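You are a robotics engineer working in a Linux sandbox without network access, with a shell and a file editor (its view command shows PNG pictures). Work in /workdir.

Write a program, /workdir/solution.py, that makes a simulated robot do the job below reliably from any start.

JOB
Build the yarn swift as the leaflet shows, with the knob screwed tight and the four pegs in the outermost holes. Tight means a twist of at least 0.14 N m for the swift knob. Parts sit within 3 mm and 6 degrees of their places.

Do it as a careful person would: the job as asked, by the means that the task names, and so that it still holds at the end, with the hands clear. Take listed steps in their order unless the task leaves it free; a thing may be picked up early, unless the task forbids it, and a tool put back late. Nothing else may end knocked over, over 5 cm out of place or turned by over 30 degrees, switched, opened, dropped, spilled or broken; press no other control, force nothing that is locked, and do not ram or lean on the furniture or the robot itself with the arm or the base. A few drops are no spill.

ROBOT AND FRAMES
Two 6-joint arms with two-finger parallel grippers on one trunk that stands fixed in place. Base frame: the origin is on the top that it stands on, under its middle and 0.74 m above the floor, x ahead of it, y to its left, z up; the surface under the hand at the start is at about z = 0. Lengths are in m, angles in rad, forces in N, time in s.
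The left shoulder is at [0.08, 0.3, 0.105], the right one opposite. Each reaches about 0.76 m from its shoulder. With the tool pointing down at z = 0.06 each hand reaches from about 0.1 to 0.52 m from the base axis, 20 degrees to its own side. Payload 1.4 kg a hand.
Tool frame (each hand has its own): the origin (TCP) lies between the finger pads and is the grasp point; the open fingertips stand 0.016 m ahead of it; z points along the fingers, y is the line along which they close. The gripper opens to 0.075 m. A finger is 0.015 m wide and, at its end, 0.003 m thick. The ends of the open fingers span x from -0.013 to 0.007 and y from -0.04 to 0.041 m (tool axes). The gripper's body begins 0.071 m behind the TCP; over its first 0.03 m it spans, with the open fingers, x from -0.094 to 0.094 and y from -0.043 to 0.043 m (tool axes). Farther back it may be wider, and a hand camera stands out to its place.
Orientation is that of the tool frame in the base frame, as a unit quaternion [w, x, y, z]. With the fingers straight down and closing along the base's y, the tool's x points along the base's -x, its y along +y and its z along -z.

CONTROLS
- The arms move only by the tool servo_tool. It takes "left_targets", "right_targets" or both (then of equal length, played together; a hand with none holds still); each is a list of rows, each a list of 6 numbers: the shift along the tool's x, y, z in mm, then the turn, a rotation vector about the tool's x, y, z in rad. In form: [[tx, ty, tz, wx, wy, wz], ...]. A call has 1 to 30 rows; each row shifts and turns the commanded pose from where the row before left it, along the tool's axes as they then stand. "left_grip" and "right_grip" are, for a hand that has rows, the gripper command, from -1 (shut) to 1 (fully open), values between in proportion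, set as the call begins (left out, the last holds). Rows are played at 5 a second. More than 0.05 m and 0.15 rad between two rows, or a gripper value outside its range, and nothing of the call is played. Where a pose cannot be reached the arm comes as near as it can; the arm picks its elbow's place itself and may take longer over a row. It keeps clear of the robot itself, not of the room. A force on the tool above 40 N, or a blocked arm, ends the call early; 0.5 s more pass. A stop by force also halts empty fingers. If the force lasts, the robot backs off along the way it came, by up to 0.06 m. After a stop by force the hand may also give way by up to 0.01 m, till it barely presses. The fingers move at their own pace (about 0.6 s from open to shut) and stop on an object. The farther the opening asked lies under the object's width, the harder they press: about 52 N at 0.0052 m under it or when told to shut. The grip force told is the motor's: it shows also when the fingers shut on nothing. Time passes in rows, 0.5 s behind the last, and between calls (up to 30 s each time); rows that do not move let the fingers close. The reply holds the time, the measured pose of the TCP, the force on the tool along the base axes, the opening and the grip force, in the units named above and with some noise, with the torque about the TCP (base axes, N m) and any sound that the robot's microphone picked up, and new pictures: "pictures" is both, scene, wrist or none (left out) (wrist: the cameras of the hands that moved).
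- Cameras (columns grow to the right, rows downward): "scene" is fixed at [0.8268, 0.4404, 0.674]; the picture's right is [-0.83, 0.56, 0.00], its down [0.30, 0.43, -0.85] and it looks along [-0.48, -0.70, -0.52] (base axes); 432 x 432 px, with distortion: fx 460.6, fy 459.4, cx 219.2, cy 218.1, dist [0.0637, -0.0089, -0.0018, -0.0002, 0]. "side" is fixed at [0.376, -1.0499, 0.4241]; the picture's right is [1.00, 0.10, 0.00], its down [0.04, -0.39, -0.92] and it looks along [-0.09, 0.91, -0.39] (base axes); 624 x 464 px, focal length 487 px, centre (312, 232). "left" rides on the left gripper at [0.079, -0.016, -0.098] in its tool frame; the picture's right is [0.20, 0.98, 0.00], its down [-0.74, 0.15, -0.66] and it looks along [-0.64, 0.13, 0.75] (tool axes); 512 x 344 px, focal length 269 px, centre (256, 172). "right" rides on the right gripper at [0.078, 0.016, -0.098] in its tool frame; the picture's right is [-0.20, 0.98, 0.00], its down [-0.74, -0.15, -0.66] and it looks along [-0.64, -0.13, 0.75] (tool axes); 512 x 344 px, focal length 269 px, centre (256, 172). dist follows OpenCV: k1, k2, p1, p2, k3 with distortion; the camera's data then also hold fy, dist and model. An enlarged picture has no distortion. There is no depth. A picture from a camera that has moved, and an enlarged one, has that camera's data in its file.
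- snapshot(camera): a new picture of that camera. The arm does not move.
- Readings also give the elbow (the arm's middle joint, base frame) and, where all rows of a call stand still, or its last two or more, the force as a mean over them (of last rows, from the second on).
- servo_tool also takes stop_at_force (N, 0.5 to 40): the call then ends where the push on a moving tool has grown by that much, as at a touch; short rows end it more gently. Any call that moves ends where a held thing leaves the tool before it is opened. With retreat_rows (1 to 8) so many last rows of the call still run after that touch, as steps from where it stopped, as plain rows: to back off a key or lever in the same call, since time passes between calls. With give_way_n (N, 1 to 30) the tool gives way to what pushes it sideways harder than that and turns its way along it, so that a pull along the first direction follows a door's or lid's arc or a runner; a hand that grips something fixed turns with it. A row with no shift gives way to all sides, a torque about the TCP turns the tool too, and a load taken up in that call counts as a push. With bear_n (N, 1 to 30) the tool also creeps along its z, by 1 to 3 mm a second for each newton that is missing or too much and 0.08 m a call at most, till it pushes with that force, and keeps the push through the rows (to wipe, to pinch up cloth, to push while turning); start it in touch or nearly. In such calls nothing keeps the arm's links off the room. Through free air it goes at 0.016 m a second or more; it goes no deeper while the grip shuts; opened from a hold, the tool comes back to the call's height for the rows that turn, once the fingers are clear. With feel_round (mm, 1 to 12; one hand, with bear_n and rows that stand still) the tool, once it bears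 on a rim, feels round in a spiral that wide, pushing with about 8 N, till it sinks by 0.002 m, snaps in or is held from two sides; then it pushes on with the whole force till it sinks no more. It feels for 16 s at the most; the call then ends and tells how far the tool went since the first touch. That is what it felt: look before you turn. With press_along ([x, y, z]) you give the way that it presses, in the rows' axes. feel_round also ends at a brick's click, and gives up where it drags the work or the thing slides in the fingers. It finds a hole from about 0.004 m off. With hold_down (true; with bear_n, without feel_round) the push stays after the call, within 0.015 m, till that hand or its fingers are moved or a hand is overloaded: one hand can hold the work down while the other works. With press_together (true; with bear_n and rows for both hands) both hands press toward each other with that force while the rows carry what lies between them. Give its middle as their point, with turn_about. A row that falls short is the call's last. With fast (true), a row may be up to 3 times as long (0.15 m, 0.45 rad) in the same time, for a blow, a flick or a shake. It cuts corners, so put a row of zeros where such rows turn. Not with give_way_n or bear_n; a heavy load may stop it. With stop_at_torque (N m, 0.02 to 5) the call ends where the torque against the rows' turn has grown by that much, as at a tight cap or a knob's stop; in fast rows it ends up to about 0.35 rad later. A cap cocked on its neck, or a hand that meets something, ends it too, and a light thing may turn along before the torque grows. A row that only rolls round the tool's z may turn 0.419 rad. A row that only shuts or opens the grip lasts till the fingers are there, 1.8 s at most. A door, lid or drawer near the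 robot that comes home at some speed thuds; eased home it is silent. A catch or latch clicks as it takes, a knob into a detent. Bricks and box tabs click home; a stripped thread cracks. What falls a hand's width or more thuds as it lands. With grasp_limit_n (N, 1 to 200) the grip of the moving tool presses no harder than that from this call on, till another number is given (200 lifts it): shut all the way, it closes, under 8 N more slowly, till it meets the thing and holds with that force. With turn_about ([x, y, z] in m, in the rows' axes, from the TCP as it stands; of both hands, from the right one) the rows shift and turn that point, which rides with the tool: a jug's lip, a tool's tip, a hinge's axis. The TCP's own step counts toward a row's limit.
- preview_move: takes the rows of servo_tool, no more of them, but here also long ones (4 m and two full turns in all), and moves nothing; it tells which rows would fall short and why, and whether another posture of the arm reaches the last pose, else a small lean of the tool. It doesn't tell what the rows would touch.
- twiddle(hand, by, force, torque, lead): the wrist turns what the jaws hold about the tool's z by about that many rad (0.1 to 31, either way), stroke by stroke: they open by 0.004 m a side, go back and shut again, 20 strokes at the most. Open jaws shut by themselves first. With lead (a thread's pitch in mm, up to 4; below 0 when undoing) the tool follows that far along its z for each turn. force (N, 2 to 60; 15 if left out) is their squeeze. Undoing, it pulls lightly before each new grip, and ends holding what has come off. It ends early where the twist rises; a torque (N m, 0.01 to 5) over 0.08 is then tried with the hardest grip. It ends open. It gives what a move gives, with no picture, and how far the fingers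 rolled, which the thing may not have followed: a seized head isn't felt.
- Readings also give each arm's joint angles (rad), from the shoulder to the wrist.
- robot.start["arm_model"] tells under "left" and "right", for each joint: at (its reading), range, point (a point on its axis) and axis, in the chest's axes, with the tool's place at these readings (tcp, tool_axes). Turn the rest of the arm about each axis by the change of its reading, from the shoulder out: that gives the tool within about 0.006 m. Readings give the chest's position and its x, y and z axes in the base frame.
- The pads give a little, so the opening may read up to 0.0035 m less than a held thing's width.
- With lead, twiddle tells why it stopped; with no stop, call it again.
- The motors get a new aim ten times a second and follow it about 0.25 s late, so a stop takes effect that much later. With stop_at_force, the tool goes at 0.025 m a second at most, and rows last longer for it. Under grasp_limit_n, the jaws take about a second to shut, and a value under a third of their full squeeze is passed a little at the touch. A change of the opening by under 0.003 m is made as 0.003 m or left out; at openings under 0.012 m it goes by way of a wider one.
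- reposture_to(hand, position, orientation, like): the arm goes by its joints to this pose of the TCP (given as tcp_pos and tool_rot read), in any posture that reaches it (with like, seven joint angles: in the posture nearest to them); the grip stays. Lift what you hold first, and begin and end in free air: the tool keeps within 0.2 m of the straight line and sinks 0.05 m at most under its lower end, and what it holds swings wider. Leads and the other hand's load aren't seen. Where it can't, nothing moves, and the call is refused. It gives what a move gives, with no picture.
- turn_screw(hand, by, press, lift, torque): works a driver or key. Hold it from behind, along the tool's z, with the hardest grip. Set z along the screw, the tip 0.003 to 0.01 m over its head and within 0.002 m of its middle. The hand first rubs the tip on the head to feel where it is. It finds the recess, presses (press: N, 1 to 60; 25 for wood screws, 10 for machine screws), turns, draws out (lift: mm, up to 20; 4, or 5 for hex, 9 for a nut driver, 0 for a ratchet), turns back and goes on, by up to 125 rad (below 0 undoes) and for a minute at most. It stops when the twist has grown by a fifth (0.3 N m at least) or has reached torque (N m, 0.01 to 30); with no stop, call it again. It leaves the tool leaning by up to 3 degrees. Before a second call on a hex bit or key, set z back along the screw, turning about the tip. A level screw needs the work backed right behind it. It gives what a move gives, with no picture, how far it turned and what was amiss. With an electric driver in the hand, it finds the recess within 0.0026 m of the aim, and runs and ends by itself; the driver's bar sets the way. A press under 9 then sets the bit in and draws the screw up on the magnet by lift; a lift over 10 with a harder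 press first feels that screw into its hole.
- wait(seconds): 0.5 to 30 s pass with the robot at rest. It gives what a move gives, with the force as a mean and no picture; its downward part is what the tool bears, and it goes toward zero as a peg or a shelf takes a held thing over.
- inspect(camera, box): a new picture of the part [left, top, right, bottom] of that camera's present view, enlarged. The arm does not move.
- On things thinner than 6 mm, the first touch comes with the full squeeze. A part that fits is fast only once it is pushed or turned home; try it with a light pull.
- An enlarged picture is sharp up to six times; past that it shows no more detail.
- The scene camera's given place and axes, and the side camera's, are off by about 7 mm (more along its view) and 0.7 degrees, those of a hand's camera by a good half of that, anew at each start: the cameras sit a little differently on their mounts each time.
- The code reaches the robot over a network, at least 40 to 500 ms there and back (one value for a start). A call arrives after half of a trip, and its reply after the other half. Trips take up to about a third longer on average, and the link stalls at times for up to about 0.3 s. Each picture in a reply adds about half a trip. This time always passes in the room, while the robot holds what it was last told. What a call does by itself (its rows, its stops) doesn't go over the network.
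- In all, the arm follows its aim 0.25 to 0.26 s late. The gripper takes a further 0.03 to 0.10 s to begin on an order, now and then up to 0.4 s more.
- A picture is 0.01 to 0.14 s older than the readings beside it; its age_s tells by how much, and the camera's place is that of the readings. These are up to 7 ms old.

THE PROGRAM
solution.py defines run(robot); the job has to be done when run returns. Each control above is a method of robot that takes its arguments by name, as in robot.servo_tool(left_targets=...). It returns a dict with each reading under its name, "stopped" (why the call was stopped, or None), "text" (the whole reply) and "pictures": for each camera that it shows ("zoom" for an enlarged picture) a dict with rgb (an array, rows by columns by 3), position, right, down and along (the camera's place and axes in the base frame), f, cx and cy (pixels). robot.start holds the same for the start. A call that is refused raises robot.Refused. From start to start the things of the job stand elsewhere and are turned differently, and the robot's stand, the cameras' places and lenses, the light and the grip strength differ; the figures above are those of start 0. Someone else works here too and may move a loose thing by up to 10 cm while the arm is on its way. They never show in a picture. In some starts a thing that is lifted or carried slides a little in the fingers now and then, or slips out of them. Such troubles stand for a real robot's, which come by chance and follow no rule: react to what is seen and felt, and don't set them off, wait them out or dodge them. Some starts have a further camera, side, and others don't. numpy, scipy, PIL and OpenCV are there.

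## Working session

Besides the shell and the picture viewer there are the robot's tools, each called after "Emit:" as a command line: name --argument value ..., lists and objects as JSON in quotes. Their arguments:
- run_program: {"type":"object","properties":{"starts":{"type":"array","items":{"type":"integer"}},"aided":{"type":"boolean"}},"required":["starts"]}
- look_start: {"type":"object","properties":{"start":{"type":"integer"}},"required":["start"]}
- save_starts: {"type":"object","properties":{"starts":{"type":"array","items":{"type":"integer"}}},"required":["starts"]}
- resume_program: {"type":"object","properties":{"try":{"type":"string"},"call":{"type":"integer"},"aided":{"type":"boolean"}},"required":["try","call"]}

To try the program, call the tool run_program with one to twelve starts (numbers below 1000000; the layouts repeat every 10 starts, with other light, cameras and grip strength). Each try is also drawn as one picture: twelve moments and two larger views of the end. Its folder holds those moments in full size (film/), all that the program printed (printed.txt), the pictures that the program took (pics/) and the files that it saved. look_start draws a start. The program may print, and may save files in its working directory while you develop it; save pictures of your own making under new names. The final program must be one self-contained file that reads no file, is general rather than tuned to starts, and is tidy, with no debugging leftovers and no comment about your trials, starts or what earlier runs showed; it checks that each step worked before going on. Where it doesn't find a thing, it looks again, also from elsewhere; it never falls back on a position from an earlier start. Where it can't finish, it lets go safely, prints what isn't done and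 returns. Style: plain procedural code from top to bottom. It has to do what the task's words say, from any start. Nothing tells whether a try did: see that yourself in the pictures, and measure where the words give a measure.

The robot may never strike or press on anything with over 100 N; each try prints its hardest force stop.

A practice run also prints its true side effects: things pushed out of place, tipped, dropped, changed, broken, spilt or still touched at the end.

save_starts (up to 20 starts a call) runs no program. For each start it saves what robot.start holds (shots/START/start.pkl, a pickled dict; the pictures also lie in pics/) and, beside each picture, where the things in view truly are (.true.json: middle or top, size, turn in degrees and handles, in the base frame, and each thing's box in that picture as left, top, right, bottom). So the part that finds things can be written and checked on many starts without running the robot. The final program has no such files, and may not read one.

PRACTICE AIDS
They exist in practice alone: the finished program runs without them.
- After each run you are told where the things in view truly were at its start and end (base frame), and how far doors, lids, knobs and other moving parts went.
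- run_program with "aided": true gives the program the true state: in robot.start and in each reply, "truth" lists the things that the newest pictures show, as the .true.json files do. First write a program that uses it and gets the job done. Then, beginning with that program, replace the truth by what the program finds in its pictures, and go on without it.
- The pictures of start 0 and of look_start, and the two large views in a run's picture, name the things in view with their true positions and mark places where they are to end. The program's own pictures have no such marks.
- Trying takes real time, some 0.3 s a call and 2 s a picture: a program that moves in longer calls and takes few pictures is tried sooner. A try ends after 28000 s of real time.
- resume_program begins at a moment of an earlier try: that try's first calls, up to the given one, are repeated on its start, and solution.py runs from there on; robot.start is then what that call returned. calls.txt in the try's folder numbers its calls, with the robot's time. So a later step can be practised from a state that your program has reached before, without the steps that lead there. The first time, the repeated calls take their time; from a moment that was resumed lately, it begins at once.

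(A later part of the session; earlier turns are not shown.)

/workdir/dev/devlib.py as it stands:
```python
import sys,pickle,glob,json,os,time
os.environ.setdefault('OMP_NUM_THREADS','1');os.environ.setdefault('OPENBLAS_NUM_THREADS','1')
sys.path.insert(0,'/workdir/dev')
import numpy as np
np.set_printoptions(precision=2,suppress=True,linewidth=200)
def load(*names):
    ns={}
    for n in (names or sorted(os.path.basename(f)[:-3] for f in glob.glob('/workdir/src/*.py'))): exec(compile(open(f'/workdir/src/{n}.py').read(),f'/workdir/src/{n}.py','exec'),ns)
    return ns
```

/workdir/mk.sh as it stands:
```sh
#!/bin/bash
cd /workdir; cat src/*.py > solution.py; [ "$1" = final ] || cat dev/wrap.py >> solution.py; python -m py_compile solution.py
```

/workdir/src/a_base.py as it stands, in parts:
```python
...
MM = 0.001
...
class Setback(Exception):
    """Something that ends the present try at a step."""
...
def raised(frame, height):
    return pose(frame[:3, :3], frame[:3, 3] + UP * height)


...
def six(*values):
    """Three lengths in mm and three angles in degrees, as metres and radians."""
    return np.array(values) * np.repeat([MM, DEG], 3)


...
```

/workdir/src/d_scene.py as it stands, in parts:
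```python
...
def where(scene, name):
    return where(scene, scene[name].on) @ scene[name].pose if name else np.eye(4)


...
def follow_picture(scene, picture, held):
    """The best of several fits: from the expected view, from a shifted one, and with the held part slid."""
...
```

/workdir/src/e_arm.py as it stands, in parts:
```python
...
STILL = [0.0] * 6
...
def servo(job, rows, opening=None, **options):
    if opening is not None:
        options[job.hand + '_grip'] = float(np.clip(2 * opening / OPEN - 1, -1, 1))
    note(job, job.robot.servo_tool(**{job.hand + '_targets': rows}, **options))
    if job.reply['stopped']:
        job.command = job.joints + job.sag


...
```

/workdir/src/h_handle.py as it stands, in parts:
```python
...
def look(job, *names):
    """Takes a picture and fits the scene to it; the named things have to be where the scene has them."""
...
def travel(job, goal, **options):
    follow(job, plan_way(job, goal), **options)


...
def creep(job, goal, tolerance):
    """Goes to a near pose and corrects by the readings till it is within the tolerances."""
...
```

```bash
cd /workdir && cat src/e_arm.py src/f_find.py
```

```text
# ---------------------------------------------------------------- the arm
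# The true joint angles are the readings plus the gears' backlash and a bias, which each picture renews. They
# trail the command by the friction's play and by a sag, which each free move renews.

JOINTS = [0, 1, 3, 4, 5, 6]
SHOULDER = 1
PLAY = np.array([0.0085, 0.012, 0.013, 0.012, 0.0115, 0.0115])
BACKLASH = np.array([0.0025, 0.0005, 0.0005, 0.002, 0.0013, 0.0012])
SCATTER = 0.002
DOWN = np.diag([-1.0, 1.0, -1.0])
STILL = [0.0] * 6
OPEN = 75 * MM


def arm_of(start, hand):
    model = start['arm_model'][hand]
    chest = pose(np.eye(3), start['chest position'])
    points = place(chest, model['point'])[JOINTS]
    return SimpleNamespace(axes=unit(np.array(model['axis']))[JOINTS], points=points, base=points[0] * [1, 1, 0],
                           at=np.array(model['at'])[JOINTS], limits=np.array(model['range'])[JOINTS],
                           tool=chest @ pose(turn(turn_vector(np.array(model['tool_axes']).T)), model['tcp']))


def forward(arm, joints):
    """The tool's pose, and how each joint shifts and turns it."""
    frame, axes, points = np.eye(4), [], []
    for axis, point, angle in zip(arm.axes, arm.points, joints - arm.at):
        axes.append(frame[:3, :3] @ axis)
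        points.append(place(frame, point))
        rotation = turn(axis * angle)
        frame = frame @ pose(rotation, point - rotation @ point)
    frame = frame @ arm.tool
    return frame, np.c_[np.cross(axes, frame[:3, 3] - np.array(points)), axes].T


def tool_at(arm, joints):
    return forward(arm, joints)[0]


def bearing(arm, position):
    return np.arctan2(position[1] - arm.base[1], position[0] - arm.base[0])


def joints_for(arm, frame, joints=None):
    """The joint angles for a tool pose, whatever their limits; not numbers where there are none."""
    if joints is None:
        azimuth = bearing(arm, frame[:3, 3])
        joints = np.array([azimuth, 0.2, 1.8, 1.1, 1.57, wrap(azimuth - yaw_of(frame) - np.pi)])
    for _ in range(20):
        reached, slopes = forward(arm, joints)
        error = np.r_[frame[:3, 3] - reached[:3, 3], turn_vector(frame[:3, :3] @ reached[:3, :3].T)]
        if np.abs(error).max() < 1e-6:
            return joints
        step = np.linalg.lstsq(slopes, error, rcond=1e-6)[0]
        joints = joints + step * min(1, 0.5 / np.abs(step).max())
    return np.full(6, np.nan)


def joint_room(job, joints):
    """How far the nearest joint is from its limit."""
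    room = np.minimum(joints - job.bias - job.arm.limits[:, 0], job.arm.limits[:, 1] - joints + job.bias).min()
    return room if np.isfinite(room) else -1.0


def read_pose(reply, hand):
    w, x, y, z = reply[hand + '_tool_rot']
    return pose(Rotation.from_quat([x, y, z, w]).as_matrix(), reply[hand + '_tcp_pos'])


def camera_pose(picture):
    axes = np.array([picture['right'], picture['down'], picture['along']]).T
    return pose(turn(turn_vector(axes)), picture['position'])


def note(job, reply):
    """Takes a reply's readings into the scene."""
    job.reply = reply
    read = joints_for(job.arm, read_pose(reply, job.hand), np.array(reply[job.hand + '_joint angles'])[JOINTS])
    job.joints = np.clip(job.joints, read - BACKLASH, read + BACKLASH)
    job.width = reply[job.hand + '_width']
    job.scene['hand'].pose = job.scene['hand'].expected = tool_at(job.arm, job.joints + job.bias)
    job.scene['finger -'].pose, job.scene['finger +'].pose = flat(0, -job.width / 2, 0), flat(0, job.width / 2, 0)


def servo(job, rows, opening=None, **options):
    if opening is not None:
        options[job.hand + '_grip'] = float(np.clip(2 * opening / OPEN - 1, -1, 1))
    note(job, job.robot.servo_tool(**{job.hand + '_targets': rows}, **options))
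    if job.reply['stopped']:
        job.command = job.joints + job.sag


def play(job, commands, **options):
    """Sends joint commands as rows."""
    for first in range(0, len(commands), 30):
        frames = [tool_at(job.arm, joints) for joints in [job.command] + commands[first:first + 30]]
        rows = [(step_between(a, b) / np.repeat([MM, 1], 3)).tolist() for a, b in zip(frames, frames[1:])]
        job.command = commands[first:first + 30][-1]
        servo(job, rows, **options)
        if job.reply['stopped']:
            raise Setback('the move was stopped: ' + str(job.reply['stopped']))


def follow(job, path, free=True, **options):
    """Goes through true joint angles, leading each joint by its play in the way that it has to go."""
    before, slack = job.joints + job.bias, job.command - job.joints - job.sag
    commands, travelled = [], np.zeros(6)
    for joints in path:
        step = joints - before
        slack = np.where(step == 0, slack, np.clip(slack + 15 * step, -job.play, job.play))
        travelled = np.where(travelled * step >= 0, travelled + step, step)
        commands.append(np.clip(joints - job.bias + job.sag + slack, *(job.arm.limits + [0.01, -0.01]).T))
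        before = joints
    play(job, commands, **options)
    if free:
        slack, way = job.command - job.joints - job.sag, np.sign(travelled) * (np.abs(travelled) > 0.01)
        surprise = slack - np.where(way, way * job.play, np.clip(slack, -1.2 * job.play, 1.2 * job.play))
        job.sag = job.sag + 0.5 * surprise
        job.play = np.clip(job.play + 0.1 * way * surprise * (np.abs(travelled) < 0.15), 0.5 * PLAY, 2 * PLAY)


def line(job, joints, goal, pace):
    """The joint angles along a straight way to the goal, in steps of the given length."""
    start = tool_at(job.arm, joints)
    step = step_between(start, goal)
    count = int(max(np.linalg.norm(step[:3]) / pace, np.linalg.norm(step[3:]) / 0.08)) + 1
    path = [joints]
    for share in np.arange(1, count + 1) / count:
        path.append(joints_for(job.arm, nudge(start, step * share), path[-1]))
        if joint_room(job, path[-1]) < min(0, joint_room(job, joints)):
            return path[1:-1]
    return path[1:]


def sweep(job, first, last):
    """The joint angles between two postures, setting off and arriving gently."""
    slopes = [forward(job.arm, first + share * (last - first))[1] @ (last - first) for share in (0, 0.5, 1)]
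    count = int(max(max(np.linalg.norm(slope[:3]) / 0.018, np.linalg.norm(slope[3:]) / 0.06) for slope in slopes)) + 2
    return [first + (last - first) * (1 - np.cos(np.pi * i / count)) / 2 for i in range(1, count + 1)]


def go_straight(job, goal, pace=8 * MM, **options):
    path = line(job, job.joints + job.bias, goal, pace)
    if not path:
        raise Setback('a pose is out of reach')
    follow(job, path, **options)


def slopes_at(job, point):
    """How each joint shifts a point of the tool and turns the tool."""
    frame, slopes = forward(job.arm, job.joints + job.bias)
    return np.vstack([slopes[:3] + np.cross(slopes[3:].T, frame[:3, :3] @ point).T, slopes[3:]])


def adjust(job, error, slopes):
    """Makes up for an error, given in tolerances, with no more joints than pay: each one lands with some scatter."""
    options = []
    for used in product((0, 1), repeat=6):
        step = used * np.linalg.lstsq(slopes * used, error, rcond=1e-6)[0]
        cost = np.sum((error - slopes @ step) ** 2) + np.sum((slopes * used * SCATTER) ** 2) + 0.05 * sum(used)
        options.append((cost + 100 * step @ step, step))
    step = min(options[1:], key=lambda option: option[0])[1]
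    rise = min(step[SHOULDER], 0) * np.eye(6)[SHOULDER]
    follow(job, [job.joints + job.bias + part for part in (rise, (rise + step) / 2, step)])


def set_fingers(job, opening, **options):
    servo(job, [STILL] * 3, opening, **options)


# ---------------------------------------------------------------- finding the board and the parts
# Pictures are redrawn as seen from straight above, on a grid of cells in a given frame.

def from_above(image, picture, camera, frame, xs, ys, height):
    """The image's values on a level grid; not numbers where the picture does not reach."""
    points = place(inverse(camera) @ frame, np.stack([*np.meshgrid(xs, ys), np.full((len(ys), len(xs)), height)], -1))
    slope = points[..., :2] / np.maximum(points[..., 2:], 1e-3)
    spread = np.minimum(np.sum(slope ** 2, -1, keepdims=True), 2)
    k1, k2 = picture.get('dist', (0, 0))[:2]
    pixels = slope * (1 + k1 * spread + k2 * spread ** 2) * picture['f'] + [picture['cx'], picture['cy']] - 0.5
    values = sample(image.astype(np.float32), np.clip(pixels, -9, 9999))
    values[(pixels < 0).any(-1) | (pixels > image.shape[1::-1]).any(-1)] = np.nan
    return values


def stencil(length, width, yaw, cell, reach):
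    """How far each cell of a square lies outside a turned rectangle, along it and across it."""
    x, y = np.meshgrid(*[np.arange(-int(reach / cell), int(reach / cell) + 1) * cell] * 2)
    return np.abs(x * np.cos(yaw) + y * np.sin(yaw)) - length / 2, np.abs(y * np.cos(yaw) - x * np.sin(yaw)) - width / 2


def mean_over(image, mask):
    return cv2.filter2D(image, -1, (mask / mask.sum()).astype(np.float32), borderType=cv2.BORDER_CONSTANT)


def purple_of(picture):
    """The thin purple lines in a picture."""
    look = look_of(cv2.GaussianBlur(picture['rgb'], (0, 0), 0.7).astype(np.float32))
    purple = (look[..., 0] - look[..., 1] > 0.25) & (look[..., 1] < -0.08) & (look[..., 0] > -0.05)
    return purple & (look[..., 0] + look[..., 1] < 0.25)


def board_in(pictures):
    """The board's rough pose from its purple binding, or None."""
    cell, (length, width, _) = 8 * MM, SHAPES['board']['size']
    xs, ys = np.arange(-0.4, 1.0, cell), np.arange(-1.0, 1.0, cell)
    shown = np.zeros((len(ys), len(xs)), np.float32)
    for picture in pictures:
        purple = cv2.dilate(purple_of(picture).astype(np.uint8), np.ones((3, 3)))
        shown = np.fmax(shown, from_above(purple, picture, camera_pose(picture), np.eye(4), xs, ys, MAT_TOP))
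    near = cv2.GaussianBlur(cv2.dilate(shown, np.ones((3, 3))), (0, 0), 1)
    found = []
    for yaw in np.arange(0, 180, 2) * DEG:
        outside = np.maximum(*stencil(length - cell, width - cell, yaw, cell, 0.38))
        score = mean_over(near, np.abs(outside) < cell / 2) - 2 * mean_over(near, outside < -5 * cell)
        row, column = np.unravel_index(score.argmax(), score.shape)
        found.append((score.max(), xs[column], ys[row], yaw))
    score, x, y, yaw = max(found)
    return flat(x, y, 0, yaw) if score > 0.3 else None


def fit_mount(scene, pictures):
    """Where the camera sits on the hand, from the outline of the fingers against a bright background."""
    picture = {**pictures[0], 'rgb': np.sort([picture['rgb'] for picture in pictures], 0)[-2]}
    hand = {name: copy(scene[name]) for name in ('hand', 'camera', 'finger -', 'finger +')}
    given, hand['camera'].doubt = hand['camera'].pose, six(4, 4, 6, 0.45, 0.45, 0.45)
    edges = scene_edges(hand, picture, True)
    score = cv2.dilate(np.clip(edge_scores(picture, edges, 40)[0], 0, 1), np.ones((1, 5)))
    shifts = np.array(list(product(range(-10, 11), range(-10, 11), range(-16, 17, 2)))) * MM
    offsets = np.sum((project(picture, edges['point'] - shifts[:, None]) - edges['pixel']) * edges['across'], 2)
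    met = score[np.arange(len(score)), np.rint(2 * np.clip(offsets + 40, 0, 80)).astype(int)] @ edges['length']
    hand['camera'].pose = given @ flat(*shifts[met.argmax()])
    return fit(hand, picture, (8, 6, 4, 3), fingers=True)['camera'].pose


def fit_board(job, views):
    """The board's pose and the joints' bias at which the binding lies on the board's outline in all views."""
    rays = []
    for view in views:
        pixels = np.argwhere(purple_of(view.picture))[:, ::-1]
        pixels = pixels[in_frame(view.picture, pixels)]
        rays.append(rays_of(view.picture, pixels[::len(pixels) // 300 + 1]))
    rough, half = job.scene['board'].pose, SHAPES['board']['size'][:2] / 2 - 3 * MM

    def misses(values):
        board, found = rough @ flat(values[0], values[1], 0, values[2]), [values / np.repeat([0.05, 0.02], [3, 6])]
        for view, ways in zip(views, rays):
            camera = inverse(board) @ tool_at(job.arm, view.joints + values[3:]) @ job.scene['camera'].pose
            ways = ways @ camera[:3, :3].T
            reach = (camera[2, 3] - 6 * MM) / np.maximum(-ways[:, 2], 0.1)
            found.append(np.max(np.abs(camera[:2, 3] + ways[:, :2] * reach[:, None]) - half, 1) / (0.02 * reach))
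        return np.concatenate(found)

    values = np.zeros(9)
    for scale in (6, 2, 1):
        values = least_squares(misses, values, loss='cauchy', f_scale=scale, x_scale=0.01, max_nfev=15).x
    return rough @ flat(values[0], values[1], 0, values[2]), values[3:]


def covered(scene, picture):
    """The pixels that known things, the fingers and the gripper's body take up."""
    height, width = picture['rgb'].shape[:2]
    mask, frames = np.zeros((height, width), np.uint8), frames_in_camera(scene)
    for name, item in scene.items():
        for body in SHAPES[item.kind]['solids'] if item.kind not in (None, 'board') else []:
            corners = place(frames[name], body['corners'])
            outline = np.clip(project(picture, corners[corners[:, 2] > 0.01]), -9999, 9999)
            if len(outline) > 2:
                cv2.fillConvexPoly(mask, cv2.convexHull(outline.astype(np.int32)), 1)
    pixels = np.stack(np.meshgrid(np.arange(width), np.arange(height)), -1)
    return (cv2.dilate(mask, np.ones((7, 7))) > 0) | ~in_frame(picture, pixels)


def seen_from(scene, view):
    """The scene with the hand and its fingers as they were for an earlier picture."""
    return {**scene, **view.hand}


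def likeness(scene, view, stuff):
    """How much each pixel looks like that stuff, from 0 to 1; not numbers where known things hide the mat."""
    scene, picture = seen_from(scene, view), view.picture
    look = look_of(cv2.GaussianBlur(picture['rgb'], (0, 0), 0.8).astype(np.float32))
    hidden = covered(scene, picture)
    grey = ~hidden & (np.abs(look[..., :2]) < 0.2).all(-1)
    if grey.any():
        look -= np.median(look[grey], 0)
    wood = np.clip((look[..., 1] - 0.08) / 0.12, 0, 1)
    red = np.clip((look[..., 0] - 0.55 * look[..., 1] - 0.11) / 0.08, 0, 1)
    white = np.clip(0.4 + look[..., 2] / 0.6, 0, 1)
    like = red * wood if stuff == RED else white * (1 - wood) if stuff == WHITE else wood * (1 - red)
    return np.where(hidden, np.nan, like)


def candidates(scene, views, kind, attitude):
    """The likeliest poses of a part of that kind that rests on the mat in that attitude."""
    cell, form, board = 3 * MM, SHAPES[kind], scene['board'].pose
    corners = place(attitude, form['point'])
    (length, width, _), low = np.ptp(corners, axis=0), corners.min(0)
    half = SHAPES['board']['size'][:2] / 2
    xs, ys = [np.arange(-side - 0.06, side + 0.06, cell) for side in half]
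    layers = np.array([from_above(likeness(scene, view, form['stuff']), view.picture, where(seen_from(scene, view), 'camera'),
                                  board, xs, ys, MAT_TOP + 10 * MM) for view in views])
    known = np.isfinite(layers).sum(0)
    like = np.where(known > 0, np.nansum(layers, 0) / np.maximum(known, 1), 0.4).astype(np.float32)
    like[(np.abs(ys)[:, None] > half[1] - 6 * MM) | (np.abs(xs) > half[0] - 6 * MM)] = 0.4
    yaws = np.arange(0, np.pi, 10 * MM / length) if length > 1.5 * width else [0.0]
    scores = []
    for yaw in yaws:
        along, across = stencil(length, width, yaw, cell, length / 2 + 0.025)
        outside = np.maximum(along, across) if len(yaws) > 1 else np.hypot(along + length / 2, across + width / 2) - width / 2
        inside, around = outside < -2 * MM, (outside > 4 * MM) & (outside < 16 * MM)
        ends = np.abs(along) < 16 * MM
        against = around * (1 + 3 * ends) + 100 * (kind == 'spacer') * (outside < 4 * MM - width / 2)
        scores.append(mean_over(like, inside * (1 + 3 * ends)) - mean_over(like, against))
    score, best = np.max(scores, 0), np.argmax(scores, 0)
    peaks = np.argwhere((score == cv2.dilate(score, np.ones((13, 13)))) & (score > max(0.08, 0.5 * score.max())))
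    centring = flat(-low[0] - length / 2, -low[1] - width / 2, MAT_TOP - low[2]) @ attitude
    return [board @ flat(xs[column], ys[row], 0, yaws[best[row, column]]) @ centring
            for row, column in sorted(peaks, key=lambda peak: -score[tuple(peak)])[:4]]


def weigh(scene, views, name, item):
    """Fits a thing at a rough pose; returns the share and the length of its edge that the views show, and its pose."""
    def with_part(view):
        return {**seen_from(scene, view), name: thing(item.kind, frame, item.doubt, item.on)}

    def in_sight(view):
        edges = scene_edges(with_part(view), view.picture, False)
        return edges['length'][edges['name'] == name].sum()

    frame = item.pose
    best = sorted(views, key=in_sight)[-3:]
    for view in best:
        frame = fit(with_part(view), view.picture, (12, 6, 3))[name].pose
    met = shown = 0
    for view in best:
        fitted = fit(with_part(view), view.picture, (6, 3))
        judge(fitted, view.picture)
        met, shown = met + fitted[name].met, shown + fitted[name].shown
    return met / (shown + 20), 2 * met - shown, frame


def find_part(scene, views, name, kind):
    """Puts a part into the scene where the views show it best; returns whether they do."""
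    twin = {'foot': 'cross foot', 'cross foot': 'foot', 'lower arm': 'upper arm', 'upper arm': 'lower arm'}.get(kind)
    best = 0.6
    for frame in candidates(scene, views, kind, np.eye(4)):
        share, gain, fitted = weigh(scene, views, name, thing(kind, frame, ROUGH))
        if share > best and (not twin or gain > weigh(scene, views, name, thing(twin, fitted, ROUGH))[1]):
            best, found = share, fitted
        if best > 0.8:
            break
    if best > 0.6:
        scene[name] = thing(kind, found, LYING)
    return best > 0.6
```

```bash
cd /workdir && cat src/g_plan.py src/h_handle.py
```

```text
# ---------------------------------------------------------------- planning grips and ways

PEGS = ['peg 1', 'peg 2', 'peg 3', 'peg 4']
ROUND = ('spacer', 'knob', 'peg')
BODY = np.array([(x, y, -71) for x in range(-45, 106, 15) for y in range(-90, 91, 15) if x <= 45 or abs(y) <= 45]) * MM


def hand_points(opening):
    fingers = [place(flat(0, side * opening / 2, 0), SHAPES[name]['point'][::2]) for side, name in ((-1, 'finger -'), (1, 'finger +'))]
    return np.vstack(fingers + [BODY])


def distances(job, points, skip=()):
    """How far each point is from the robot's column and the things in the room, up to 40 mm."""
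    found = np.maximum(np.linalg.norm(points[:, :2] - job.arm.base[:2], axis=1) - 0.06, points[:, 2] - 0.13).clip(max=40 * MM)
    if 'board' not in skip:
        found = np.minimum(found, points[:, 2] - MAT_TOP)
    for name, item in job.scene.items():
        if name in skip or name == 'board' or 'hand' in chain(job.scene, name):
            continue
        local, form = place(inverse(where(job.scene, name)), points), SHAPES[item.kind]
        near = np.flatnonzero((np.abs(local - UP * form['size'][2] / 2) < form['size'] / 2 + 40 * MM).all(1))
        for body in form['solids']:
            found[near] = np.minimum(found[near], (local[near] @ body['normals'].T - body['offsets']).max(1))
    return found


def clearance(job, frames, points, skip=()):
    return distances(job, np.vstack([place(frame, points) for frame in frames]), skip).min()


def room_from_upper_arm(arm, joints, points):
    swing, lift = [turn(axis * angle) for axis, angle in zip(arm.axes[:2], joints - arm.at)]
    offsets = place(tool_at(arm, joints), points) - arm.points[0] - swing @ (arm.points[1] - arm.points[0])
    along = swing @ lift @ unit(arm.points[2] - arm.points[1])
    return np.linalg.norm(offsets - np.outer(np.maximum(offsets @ along, 0), along), axis=1).min(initial=1) - 0.045


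def best_turn(job, kind, frame, grip, rise, opening, skip, roll=0.0):
    """Of the poses that are the same for such a part, the one where the hand has most room and reach.

    Returns its merit, the wrist's roll there, and the pose."""
    options = []
    for yaw in np.arange(-180, 180, 15 if kind in ROUND else 180) * DEG:
        tool = frame @ flat(0, 0, 0, yaw) @ grip
        low = joints_for(job.arm, tool)
        if joint_room(job, low) < 0.03:
            continue
        reach = min(joint_room(job, low), joint_room(job, joints_for(job.arm, raised(tool, rise), low)))
        room = clearance(job, [tool, raised(tool, rise)], hand_points(opening), skip)
        merit = min(reach / 0.15, room / (10 * MM), 1)
        options.append((merit - (0.05 if kind in ROUND else 0.3) * abs(low[5] - roll), merit, low[5], yaw))
    _, merit, roll, yaw = max(options, default=(0, -9, 0, 0))
    return merit, roll, frame @ flat(0, 0, 0, yaw)


def rise_from(job, joints, height):
    """The way straight up to that height of the tool, as far as the arm reaches."""
    start = tool_at(job.arm, joints)
    path = line(job, joints, raised(start, height - start[2, 3]), 10 * MM) if height > start[2, 3] else []
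    return [joints] + [step for step in path if joint_room(job, step) > 0.03]


def plan_way(job, goal):
    """The lowest way up, across and down to a pose on which the hand and its load keep clear of everything."""
    first, last = job.joints + job.bias, joints_for(job.arm, goal)
    load = place(job.scene[job.held].pose, SHAPES[job.scene[job.held].kind]['point'][::2]) if job.held else np.zeros((0, 3))
    points = np.vstack([hand_points(job.width), load])
    if joint_room(job, last) < 0:
        raise Setback('a pose is out of reach')
    best = (-1, None)
    for height in np.arange(min(job.scene['hand'].pose[2, 3], goal[2, 3]), 0.21, 15 * MM):
        up, down = rise_from(job, first, height), rise_from(job, last, height)
        middle = tool_at(job.arm, (up[-1] + down[-1]) / 2)
        ways = [sweep(job, up[-1], down[-1])]
        for radius in (0.26, 0.19, 0.32):
            over = job.arm.base + unit((middle[:3, 3] - job.arm.base) * [1, 1, 0]) * radius + UP * height
            via = joints_for(job.arm, pose(middle[:3, :3], over), up[-1])
            if joint_room(job, via) > 0.03:
                ways.append(sweep(job, up[-1], via) + sweep(job, via, down[-1]))
        for way in ways:
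            room = clearance(job, [tool_at(job.arm, joints) for joints in [up[-1]] + way], points)
            room = min(room, *[room_from_upper_arm(job.arm, joints, load) for joints in way])
            if room > best[0]:
                best = (room, up[1:] + way + down[-2::-1])
            if room > 13 * MM:
                return best[1]
    if best[0] < 3 * MM:
        raise Setback('there is no clear way')
    return best[1]


def cross_points(half_length, half_width, height):
    side = np.array([(x, y, height) for x in np.linspace(-half_length, half_length, 21) for y in (-half_width, half_width)])
    return np.vstack([side, side[:, [1, 0, 2]]])


def plan_site(job):
    """The foot's nearest pose at which the whole swift has room on the mat and all its holes can be reached."""
    foot, board = job.scene['foot'].pose, inverse(job.scene['board'].pose)
    shifts = np.array(list(product(np.arange(-0.12, 0.121, 0.015), np.arange(-0.12, 0.121, 0.015), np.arange(-90, 90, 5) * DEG)))
    sites = np.array([foot @ flat(x, y, 0, yaw) for x, y, yaw in shifts])

    def spread(points):
        return np.einsum('nij,pj->npi', sites[:, :3, :3], points) + sites[:, None, :3, 3]

    def room(points, skip):
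        return distances(job, spread(points).reshape(-1, 3), ['foot', 'board'] + skip).reshape(len(sites), -1).min(1)

    on_mat = (SHAPES['board']['size'][:2] / 2 - np.abs(place(board, spread(cross_points(0.11, 0.018, 0)))[..., :2])).min((1, 2))
    radii = np.linalg.norm((spread(cross_points(0.18, 0, 0)[[0, 41, 42, 83]]) - job.arm.base)[..., :2], axis=2)
    reach = np.minimum(radii.min(1) - 0.115, 0.38 - radii.max(1))
    keep = (on_mat > 0) & (reach > 0)
    if not keep.any():
        raise Setback('there is no room for the swift')
    sites, shifts, on_mat, reach = sites[keep], shifts[keep], on_mat[keep], reach[keep]
    feet = np.minimum(room(cross_points(0.11, 0.018, 0.01), ['cross foot']), room(cross_points(0.11, 0.018, 0.01)[:42], []))
    arms = room(cross_points(0.2, 0.015, 0.01), ['cross foot', 'spacer', 'lower arm'])
    merit = np.min([on_mat / 0.01, reach / 0.02, feet / 0.02, arms / 0.015], 0).clip(max=1)
    best = np.argmax(merit - 2 * np.linalg.norm(shifts[:, :2], axis=1) - 0.1 * np.abs(shifts[:, 2]) - 0.1 * shifts.round(6).any(1))
    if merit[best] < 0.2:
        raise Setback('there is no room for the swift')
    return sites[best]


# ---------------------------------------------------------------- looking, taking and placing

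def view_now(job):
    hand = {name: copy(job.scene[name]) for name in ('hand', 'finger -', 'finger +')}
    return SimpleNamespace(picture=job.reply['pictures'][job.hand], joints=job.joints, hand=hand)


def settle_scene(scene):
    for item in scene.values():
        if item.on is None:
            item.expected = item.pose


def look(job, *names):
    """Takes a picture and fits the scene to it; the named things have to be where the scene has them."""
    servo(job, [STILL], pictures='wrist')
    job.scene = follow_picture(job.scene, job.reply['pictures'][job.hand], 24)
    job.bias = joints_for(job.arm, job.scene['hand'].pose, job.joints + job.bias) - job.joints
    settle_scene(job.scene)
    if job.held and job.width < SHAPES[job.scene[job.held].kind]['size'][1] - 7 * MM:
        raise Setback(f'the {job.held} is not in the fingers')
    for name in names:
        if name and job.scene[name].seen > 15 and job.scene[name].support < 0.25:
            raise Setback(f'the {name} is not where it was')


def travel(job, goal, **options):
    follow(job, plan_way(job, goal), **options)


def error_to(job, goal, point):
    """How a point of the tool has to shift, and the tool to turn, to be as at the goal."""
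    frame = job.scene['hand'].pose
    return np.r_[place(goal, point) - place(frame, point), turn_vector(goal[:3, :3] @ frame[:3, :3].T)]


def creep(job, goal, tolerance):
    """Goes to a near pose and corrects by the readings till it is within the tolerances."""
    go_straight(job, goal)
    for _ in range(4):
        error = error_to(job, goal, np.zeros(3)) / tolerance
        if np.abs(error).max() < 1:
            return
        adjust(job, error, slopes_at(job, np.zeros(3)) / tolerance[:, None])


def grips(kind):
    """Tool poses on a part that leave its joint free; a leaning tool reaches farther."""
    along, height, leans = {'foot': (0.032, 0.020, (0, 10)), 'cross foot': (0.032, 0.020, (0, 10)),
                            'lower arm': (0.032, 0.019, (0, 10)), 'upper arm': (0.030, 0.019, (0, 10)),
                            'spacer': (0, 0.0185, (0,)), 'knob': (0, 0.0225, (0,)), 'peg': (0, 0.055, (20, 10))}[kind]
    return [pose(turn([0, -lean * DEG, 0]) @ DOWN, [along, 0, height]) for lean in leans]


def pick(job, name, goal):
    """Takes a part, in a grip that also suits its goal, and lifts it a little."""
    kind = job.scene[name].kind
    width = SHAPES[kind]['size'][1]
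    opening, options = width + 20 * MM, []
    for grip in grips(kind):
        placing, roll, _ = best_turn(job, kind, goal, grip, 30 * MM, width + 12 * MM, ['board', name])
        taking, _, frame = best_turn(job, kind, where(job.scene, name), grip, 30 * MM, opening, ['board', name], roll)
        options.append((min(taking, placing, 0.7), frame, grip))
    merit, frame, grip = max(options, key=lambda option: option[0])
    if merit < -0.1:
        raise Setback(f'the {name} cannot be reached')
    job.scene[name] = thing(kind, frame, LYING)
    set_fingers(job, opening)
    depth = min(min(SHAPES[kind]['size'][2], 20 * MM if kind == 'foot' else 1) - grip[2, 3] + 16 * MM, 25 * MM)
    travel(job, raised(frame @ grip, depth + 18 * MM))
    look(job, name)
    creep(job, raised(where(job.scene, name) @ grip, depth + 3 * MM), six(2, 2, 3, 1, 1, 1))
    look(job, name)
    creep(job, where(job.scene, name) @ grip, six(1, 1, 1.3, 0.7, 0.7, 0.7))
    set_fingers(job, 0)
    look(job, name)
    lying = where(job.scene, name)
    job.scene[name] = thing(kind, inverse(job.scene['hand'].pose) @ lying, GRIPPED, 'hand')
    job.held, job.origin = name, lying
    go_straight(job, raised(job.scene['hand'].pose, 22 * MM))
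    look(job, name)


def miss_of(job, base, seat):
    """How far the held part is from a seat on its base, along the seat's axes."""
    return step_between(where(job.scene, base) @ seat, where(job.scene, job.held))


def hand_over(job, base, seat, height):
    return raised(where(job.scene, base) @ seat, height) @ inverse(job.scene[job.held].pose)


def carry_to(job, base, seat, height):
    """Brings the held part above its seat; returns the seat, turned as suits the hand."""
    item = job.scene[job.held]
    merit, _, frame = best_turn(job, item.kind, where(job.scene, base) @ seat, inverse(item.pose), height,
                                job.width + 12 * MM, ['board'], job.joints[5])
    if merit < -0.5:
        raise Setback(f'the place for the {job.held} cannot be reached')
    seat = inverse(where(job.scene, base)) @ frame
    travel(job, hand_over(job, base, seat, height))
    look(job, base, job.held)
    return seat


def push_in(job, base, seat, mouth, entry):
    """Brings the held part into the mouth of a fit, which is so high above the seat and so high on the part.

    The shoulder alone dips it, as that keeps the aim. Where it catches, it is lifted and aimed anew, ever wider."""
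    hover, dips = 2.3 * MM, 0
    go_straight(job, hand_over(job, base, seat, mouth + hover + MM))
    for _ in range(50):
        look(job, base, job.held)
        point = place(job.scene[job.held].pose, UP * entry)
        wide = 0.35 * MM * np.sqrt(max(dips - 1, 0))
        error = error_to(job, hand_over(job, base, seat @ flat(wide * np.cos(2.4 * dips), wide * np.sin(2.4 * dips), 0), mouth), point)
        height, slopes = -error[2], slopes_at(job, point)
        if height < -1.8 * MM and np.linalg.norm(error[:2]) < 3 * MM + wide:
            return
        weights = np.eye(6)
        weights[:2, 2] = -slopes[:2, SHOULDER] / slopes[2, SHOULDER]
        weights /= six(0.55, 0.55, 2, 1.3, 1.3, 1.2)[:, None]
        error = weights @ error + [0, 0, hover * weights[2, 2], 0, 0, 0]
        if max(np.linalg.norm(error[:2]), *np.abs(error[2:])) < 1:
            dip = np.eye(6)[SHOULDER] * -(height + 3.5 * MM) / slopes[2, SHOULDER]
            follow(job, [job.joints + job.bias + dip * share for share in (0.25, 0.5, 0.75, 1)], free=False)
            dips += 1
        else:
            adjust(job, error, weights @ slopes)
    raise Setback(f'the {job.held} does not go in')


def lower(job, base, seat):
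    """Lowers the held part along its fit by steps too short to twist it in the fingers; eases it where it sticks."""
    stuck = False
    for _ in range(30):
        miss = miss_of(job, base, seat)
        if miss[2] < 2 * MM or stuck and miss[2] < 3.5 * MM:
            return
        straight = np.linalg.norm(miss[:2]) < 1.8 * MM and np.abs(miss[3:]).max() < 1.3 * DEG
        drop = -1.5 * MM if stuck else min(7.5 * MM, miss[2] + 0.5 * MM) if straight else 1 * MM
        go_straight(job, hand_over(job, base, seat, miss[2] - drop), 2 * MM, free=False)
        look(job, base, job.held)
        stuck = straight and not stuck and miss_of(job, base, seat)[2] > miss[2] - 0.4 * drop
    raise Setback(f'the {job.held} does not go down')


def let_go(job, base, seat, doubt):
    """Opens the fingers a little and rises."""
    name, job.held = job.held, None
    job.scene[name] = thing(job.scene[name].kind, seat, doubt, base)
    set_fingers(job, job.width + 14 * MM)
    follow(job, rise_from(job, job.joints + job.bias, job.scene['hand'].pose[2, 3] + 25 * MM))
    look(job, name)
```

```bash
cd /workdir && cat src/z_run.py dev/wrap.py dev/restore.py lg.sh
```

```text
# ---------------------------------------------------------------- the job

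# What goes onto the bolt, in order: on what it rests, its seat there, the height of its half-lap, and its play.
STACK = {'cross foot': ('foot', flat(0, 0, 0, np.pi / 2), 20 * MM, six(0.4, 0.4, 1, 0.3, 0.3, 1)),
         'spacer': ('foot', flat(0, 0, 20 * MM), 0, six(0.4, 0.4, 1, 0.3, 0.3, 0)),
         'lower arm': ('foot', flat(0, 0, 32 * MM), 0, six(0.4, 0.4, 1, 0.3, 0.3, 4)),
         'upper arm': ('lower arm', flat(0, 0, 0, np.pi / 2), 18 * MM, six(0.4, 0.4, 1, 0.3, 0.3, 1))}
HAND = ('hand', 'camera', 'finger -', 'finger +')


def begin(robot):
    start = robot.start
    board = board_in(start['pictures'].values())
    hand = 'right' if board[1, 3] < 0 else 'left'
    mount = inverse(read_pose(start, hand)) @ camera_pose(start['pictures'][hand])
    scene = {'hand': thing(None, np.eye(4), READ), 'camera': thing(None, mount, FIXED, 'hand'),
             'finger -': thing('finger -', np.eye(4), FIXED, 'hand'), 'finger +': thing('finger +', np.eye(4), FIXED, 'hand'),
             'board': thing('board', board, FIXED)}
    job = SimpleNamespace(robot=robot, hand=hand, arm=arm_of(start, hand), scene=scene, held=None,
                          joints=np.array(start[hand + '_joint angles'])[JOINTS], bias=np.zeros(6), sag=np.zeros(6), play=PLAY)
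    note(job, start)
    job.command = job.joints
    return job


def fitted(job, name):
    """Whether the part has been built into the swift."""
    return name in job.scene and 'foot' in chain(job.scene, name)[1:]


def above(job, azimuth, radius, height):
    return pose(turn(UP * azimuth) @ DOWN, job.arm.base + [radius * np.cos(azimuth), radius * np.sin(azimuth), height])


def look_around(job):
    """Pictures of the whole board from above, by which the camera's mount, the board and the bias are set."""
    ends = sorted(bearing(job.arm, end) for end in place(job.scene['board'].pose, [[-0.28, 0, 0], [0.28, 0, 0]]))
    azimuths = np.linspace(*ends, 4)
    follow(job, rise_from(job, job.joints + job.bias, 0.16), opening=OPEN)
    views = []
    for azimuth, radius in [(a, 0.28) for a in azimuths] + [(a, 0.15) for a in azimuths[::-1]]:
        follow(job, sweep(job, job.joints + job.bias, joints_for(job.arm, above(job, azimuth, radius, 0.16))))
        servo(job, [STILL], pictures='wrist')
        views.append(view_now(job))
    job.scene['camera'].pose = fit_mount(job.scene, [view.picture for view in views])
    board, job.bias = fit_board(job, views)
    shift = board @ inverse(job.scene['board'].pose)
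    for name, item in job.scene.items():
        if item.on is None:
            item.pose = item.expected = shift @ item.pose
    for view in views:
        view.hand['hand'] = thing(None, tool_at(job.arm, view.joints + job.bias), READ)
    return views


def survey(job):
    """Looks the board over, checks what is built and finds every loose part anew."""
    views = look_around(job)
    built = [name for name in job.scene if fitted(job, name)]
    scene = {name: item for name, item in job.scene.items() if name in (*HAND, 'board', *built) or name == 'foot' and built}
    for name in built[::-1]:
        if weigh(scene, views, name, scene[name])[0] < 0.45:
            del scene[name]
        elif name not in PEGS:
            break
    for name in ('lower arm', 'upper arm', 'foot', 'cross foot', 'rack', 'knob', 'spacer'):
        if name not in scene and not find_part(scene, views, name, name):
            print(f'the {name} is not to be seen')
    holes = [scene['rack'].pose @ flat(x * MM, 0, 2 * MM) for x in (-82.5, -27.5, 27.5, 82.5)]
    for hole in sorted(holes, key=lambda hole: np.linalg.norm(hole[:3, 3] - job.arm.base)):
        name = next((name for name in PEGS if name not in scene), None)
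        share = weigh(scene, views, name, thing('peg', hole, LYING))[0] if name else 0
        if share > 0.45:
            scene[name] = thing('peg', hole, LYING)
    for view in views + views:
        scene = fit(seen_from(scene, view), view.picture, (10, 5, 3))
        settle_scene(scene)
    job.scene = scene
    job.bias = joints_for(job.arm, scene['hand'].pose, job.joints + job.bias) - job.joints


def set_down(job, site):
    """Puts the held part on the mat."""
    seat = carry_to(job, None, site, 15 * MM)
    creep(job, hand_over(job, None, seat, 4 * MM), six(2, 2, 2, 1, 1, 1))
    go_straight(job, hand_over(job, None, seat, -0.5 * MM), 3 * MM, free=False)
    look(job, job.held)
    lying = where(job.scene, job.held)
    let_go(job, None, flat(*lying[:2, 3], MAT_TOP, yaw_of(lying)), LYING)


def set_foot(job):
    site = plan_site(job)
    if np.abs(step_between(site, job.scene['foot'].pose)).max() > 1e-6:
        pick(job, 'foot', site)
        set_down(job, site)


def thread_on(job, name, base, seat, lap, doubt):
    """Puts a part over the bolt and down to its seat, through a half-lap of that height if it has one."""
    pick(job, name, where(job.scene, base) @ seat)
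    top = BOLT_TOP + MAT_TOP - (where(job.scene, base) @ seat)[2, 3]
    seat = carry_to(job, base, seat, top + 12 * MM)
    entry = lap / 2 + 0.2 * MM if lap else 0
    push_in(job, base, seat, top - entry, entry)
    lower(job, base, seat)
    let_go(job, base, seat, doubt)


def screw_knob(job):
    pick(job, 'knob', where(job.scene, 'foot') @ flat(0, 0, 50 * MM))
    seat = carry_to(job, 'foot', flat(0, 0, 50 * MM), 25 * MM)
    raise KeyError('stop here')


def set_peg(job, name, base, along):
    pick(job, name, where(job.scene, base) @ flat(along, 0, 2 * MM))
    seat = carry_to(job, base, flat(along, 0, 2 * MM), 30 * MM)
    push_in(job, base, seat, 16 * MM, 0)
    lower(job, base, seat)
    let_go(job, base, seat, six(0.4, 0.4, 3, 2, 2, 0))


def build(job):
    if not fitted(job, 'cross foot'):
        set_foot(job)
    for name, fit_on_bolt in STACK.items():
        if not fitted(job, name):
            thread_on(job, name, *fit_on_bolt)
    screw_knob(job)
    holes = [(arm, side * 0.18) for arm in ('lower arm', 'upper arm') for side in (-1, 1)]
    holes.sort(key=lambda hole: -np.linalg.norm(place(where(job.scene, hole[0]), [hole[1], 0, 0]) - job.scene['rack'].pose[:3, 3]))
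    for name, hole in zip(PEGS, holes):
        set_peg(job, name, *hole)
    travel(job, above(job, 0, 0.22, 0.17))


def free_hand(job):
    """Gets the fingers empty after a setback."""
    if job.held and job.width > SHAPES[job.scene[job.held].kind]['size'][1] - 7 * MM:
        raise KeyError('still holding')
    if job.held:
        del job.scene[job.held]
    job.held = None
    set_fingers(job, min(job.width + 14 * MM, OPEN))


def run(robot):
    job = begin(robot)
    for _ in range(6):
        try:
            survey(job)
            build(job)
            return
        except Setback as setback:
            print(setback)
            free_hand(job)




# ---- development logging
import pickle as _pk, traceback as _tb, sys as _sys, time as _time
_LOG = []; _TXT = []; _N = [0]
np.set_printoptions(precision=2, suppress=True, linewidth=220)
def _say(*a): _TXT.append(' '.join(str(x) for x in a))
def _stack():
    f = _sys._getframe(2); out = []
    while f and f.f_code.co_name != '_real_run' and len(out) < 9:
        n = f.f_code.co_name
        if n not in ('run', 'wrapped', '<module>'): out.append(n)
        if n == 'run': break
        f = f.f_back
    return '<'.join(out[:3])
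_look = look
def look(job, *a, **k):
    before = job.scene['hand'].pose
    try: return _look(job, *a, **k)
    finally:
        r = job.reply; sc = {n: copy(i) for n, i in job.scene.items()}
        f = _sys._getframe(1).f_locals
        m = miss_of(job, f['base'], f['seat']) / six(1,1,1,1,1,1) if job.held and 'seat' in f and 'base' in f else ''
        if isinstance(m, str) and 'grip' in f and 'name' in f and f['name'] in sc: m = 'g' + str(step_between(where(sc, f['name']) @ f['grip'], sc['hand'].pose) / six(1,1,1,1,1,1))
        _LOG.append(dict(picture=r['pictures'].get(job.hand), scene=sc, truth=r.get('truth'), tag=_stack(), call=_N[0], held=job.held, bias=job.bias, joints=job.joints, command=job.command, sag=job.sag.copy(), extra={k: copy(v) for k, v in vars(job).items() if k not in ('robot', 'arm', 'scene', 'reply', 'views')}))
        low = {n: (round(i.seen), round(float(i.support), 2)) for n, i in sc.items() if i.kind and i.seen > 10 and i.support < 0.6}
        _say(f'#{len(_LOG)-1} c{_N[0]} {_stack()} [{job.held}] w{job.width*1000:.1f} F{np.array(r[job.hand+"_ft_force"]).round(0)}', m, f"dips{f['dips']}" if 'dips' in f else '', low or '')
_print = print
def print(*a): _say('PRINT', *a); _print(*a)
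_SURV = []
_look_around = look_around
def look_around(job):
    v = _look_around(job); _SURV.append(dict(views=v, scene={n: copy(i) for n, i in job.scene.items()}, call=_N[0], truth=job.reply.get('truth'))); _say('SURVEY c', _N[0]); return v
_weigh = weigh
def weigh(scene, views, name, item):
    out = _weigh(scene, views, name, item); _say(f'      weigh {name} as {item.kind}: {out[0]:.2f} {out[1]:.0f} at', out[2][:3, 3] * 1000); return out
class _R:
    def __init__(s, r): s.r = r; s.start = r.start; s.Refused = r.Refused; s.calls = []
    def __getattr__(s, n):
        def call(**k):
            out = getattr(s.r, n)(**k); _N[0] += 1
            s.calls.append((n, k, {a: b for a, b in out.items() if a not in ('pictures',)}))
            if out.get('stopped'): _say('   STOP', n, out['stopped'])
            extra = [l for l in out['text'].split('\n') if l.strip() and not l.startswith(('left', 'right', 'chest', 'clock', 'stops so', 'stopped in')) and 'picture' not in l]
            if extra: _say('   TEXT', n, extra)
            return out
        return call
_real_run = run
def run(robot):
    r = _R(robot)
    try: _real_run(r)
    except Exception: _say(_tb.format_exc()); print(_tb.format_exc().strip().split("\n")[-1])
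    _pk.dump((robot.start, _LOG, r.calls), open('log.pkl', 'wb')); _pk.dump(_SURV, open('surv.pkl', 'wb')); open('log.txt', 'w').write('\n'.join(_TXT) + '\n')

def restore(robot, folder, call):
    import pickle
    start, LOG, calls = pickle.load(open('/workdir/runs/' + folder + '/log.pkl', 'rb'))
    L = [L for L in LOG if L['call'] == call][-1]
    job = SimpleNamespace(robot=robot, hand='right', arm=arm_of(start, 'right'), scene=L['scene'], bias=L['bias'], sag=L['sag'], held=L['held'], command=L['command'], joints=L['joints'], play=PLAY)
    for k, v in L.get('extra', {}).items(): setattr(job, k, v)
    note(job, robot.start)
    return job
#!/bin/bash
grep -v "^ *File\|^    [a-z~^ ]*[~^]\|^    [a-z]" runs/$1/log.txt | sed 's/<thread_on//; s/<build//; s/<set_peg//; s/  */ /g' | cut -c1-${2:-170}
```

```bash
cd /workdir && python - <<'E'
import re
p='src/h_handle.py'; s=open(p).read()
s=s.replace('''def look(job, *names):
    """Takes a picture and fits the scene to it; the named things have to be where the scene has them."""
    servo(job, [STILL], pictures='wrist')
    job.scene = follow_picture(job.scene, job.reply['pictures'][job.hand], 24)''','''def look(job, *names, closely=False):
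    """Takes a picture and fits the scene to it; the named things have to be where the scene has them."""
    servo(job, [STILL], pictures='wrist')
    job.scene = follow_picture(job.scene, job.reply['pictures'][job.hand], job.held)''')
s=s.replace('''    for name in names:
        if name and job.scene[name].seen > 15 and job.scene[name].support < 0.25:
            raise Setback(f'the {name} is not where it was')''','''    for name in filter(None, names):
        item = job.scene[name]
        if item.met < 0.35 * item.shown - 20 or closely and item.seen > 15 and item.support < 0.25:
            raise Setback(f'the {name} is not where it was')''')
s=s.replace('''    travel(job, raised(frame @ grip, depth + 18 * MM))
    look(job, name)
    creep(job, raised(where(job.scene, name) @ grip, depth + 3 * MM), six(2, 2, 3, 1, 1, 1))
    look(job, name)''','''    travel(job, raised(frame @ grip, depth + 18 * MM))
    look(job, name, closely=True)
    creep(job, raised(where(job.scene, name) @ grip, depth + 3 * MM), six(2, 2, 3, 1, 1, 1))
    look(job, name, closely=True)''')
s=s.replace('''    look(job, base, job.held)
    return seat''','''    look(job, base, job.held, closely=True)
    return seat''')
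open(p,'w').write(s)
E
./mk.sh; cat dev/ov.py
```

```text
"""python dev/ov.py rundir out.png scale i j k ... : overlays of logged looks"""
import sys, pickle, numpy as np, cv2
sys.path.insert(0,'/workdir/dev')
from devlib import load
G=load(); globals().update(G)
def overlay(L, scale=2, crop=None):
    pic, sc = L['picture'], L['scene']
    im = cv2.resize(pic['rgb'], None, fx=scale, fy=scale, interpolation=cv2.INTER_CUBIC)[..., ::-1].copy()
    e = scene_edges(sc, pic, False)
    if len(e['name']):
        off, s = match_edges(pic, e, 3)
        met = ((np.abs(off) < 1.3) & (s > 0)).any(1)
        for p, m in zip(e['pixel'], met):
            cv2.circle(im, tuple(np.rint((p + .5) * scale - .5).astype(int).tolist()), 1, (0,255,0) if m else (0,0,255), -1)
    if crop: im = im[int(crop[1]*scale):int(crop[3]*scale), int(crop[0]*scale):int(crop[2]*scale)].copy()
    return im
if __name__ == '__main__':
    st, LOG, calls = pickle.load(open(sys.argv[1] + '/log.pkl', 'rb'))
    scale = float(sys.argv[3]); ims = []; crop=None
    for a in sys.argv[4:]:
        if ',' in a: crop=[int(v) for v in a.split(',')]; continue
        im = overlay(LOG[int(a)], scale, crop); cv2.putText(im, f"#{a} {LOG[int(a)]['tag']}", (4, 14), 0, .45, (255,255,0), 1); ims.append(im)
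    cols = max(1, min(len(ims), 1600 // ims[0].shape[1]))
    while len(ims) % cols: ims.append(np.zeros_like(ims[0]))
    cv2.imwrite(sys.argv[2], np.vstack([np.hstack(ims[i:i+cols]) for i in range(0, len(ims), cols)]))
```

Emit:
run_program --starts '[0]' --aided true

```text
start 0: the program ran to its end; ended at 329 s after 200 calls; force stops 0; side effects: sw knob is still touched; picture: runs/018_start0/film.png
truly, at the start (base frame, m): swift foot middle [0.233, -0.35, 0.038], turned 90.0 degrees; cross foot middle [0.258, -0.59, 0.018], turned -180.0 degrees; nylon spacer middle [0.178, -0.515, 0.014], turned -90.0 degrees; swift arm middle [0.363, -0.335, 0.017], turned 90.0 degrees; swift arm middle [0.426, -0.335, 0.017], turned 90.0 degrees; yarn peg middle [0.388, -0.075, 0.056], turned -90.0 degrees; yarn peg middle [0.333, -0.075, 0.056], turned -90.0 degrees; yarn peg middle [0.278, -0.075, 0.056], turned -90.0 degrees; yarn peg middle [0.223, -0.075, 0.056], turned -90.0 degrees; swift knob middle [0.208, -0.175, 0.02], turned -90.0 degrees; swift parts board middle [0.288, -0.35, 0.013], turned 90.0 degrees
truly, at the end (base frame, m): swift foot middle [0.234, -0.319, 0.038], turned 130.0 degrees; cross foot middle [0.234, -0.32, 0.018], turned -140.0 degrees; nylon spacer middle [0.234, -0.319, 0.034], turned -35.0 degrees; swift arm middle [0.234, -0.32, 0.049], turned 129.0 degrees; swift arm middle [0.234, -0.319, 0.049], turned 39.0 degrees; yarn peg middle [0.388, -0.075, 0.056], turned -90.0 degrees; yarn peg middle [0.333, -0.075, 0.056], turned -90.0 degrees; yarn peg middle [0.278, -0.075, 0.056], turned -90.0 degrees; yarn peg middle [0.223, -0.075, 0.056], turned -90.0 degrees; swift knob middle [0.231, -0.321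, 0.096], turned -140.0 degrees; swift parts board middle [0.288, -0.35, 0.013], turned 90.0 degrees; yarn swift leaflet middle [-0.141, -0.308, 0.133], turned 95.0 degrees
KeyError: 'stop here'
```

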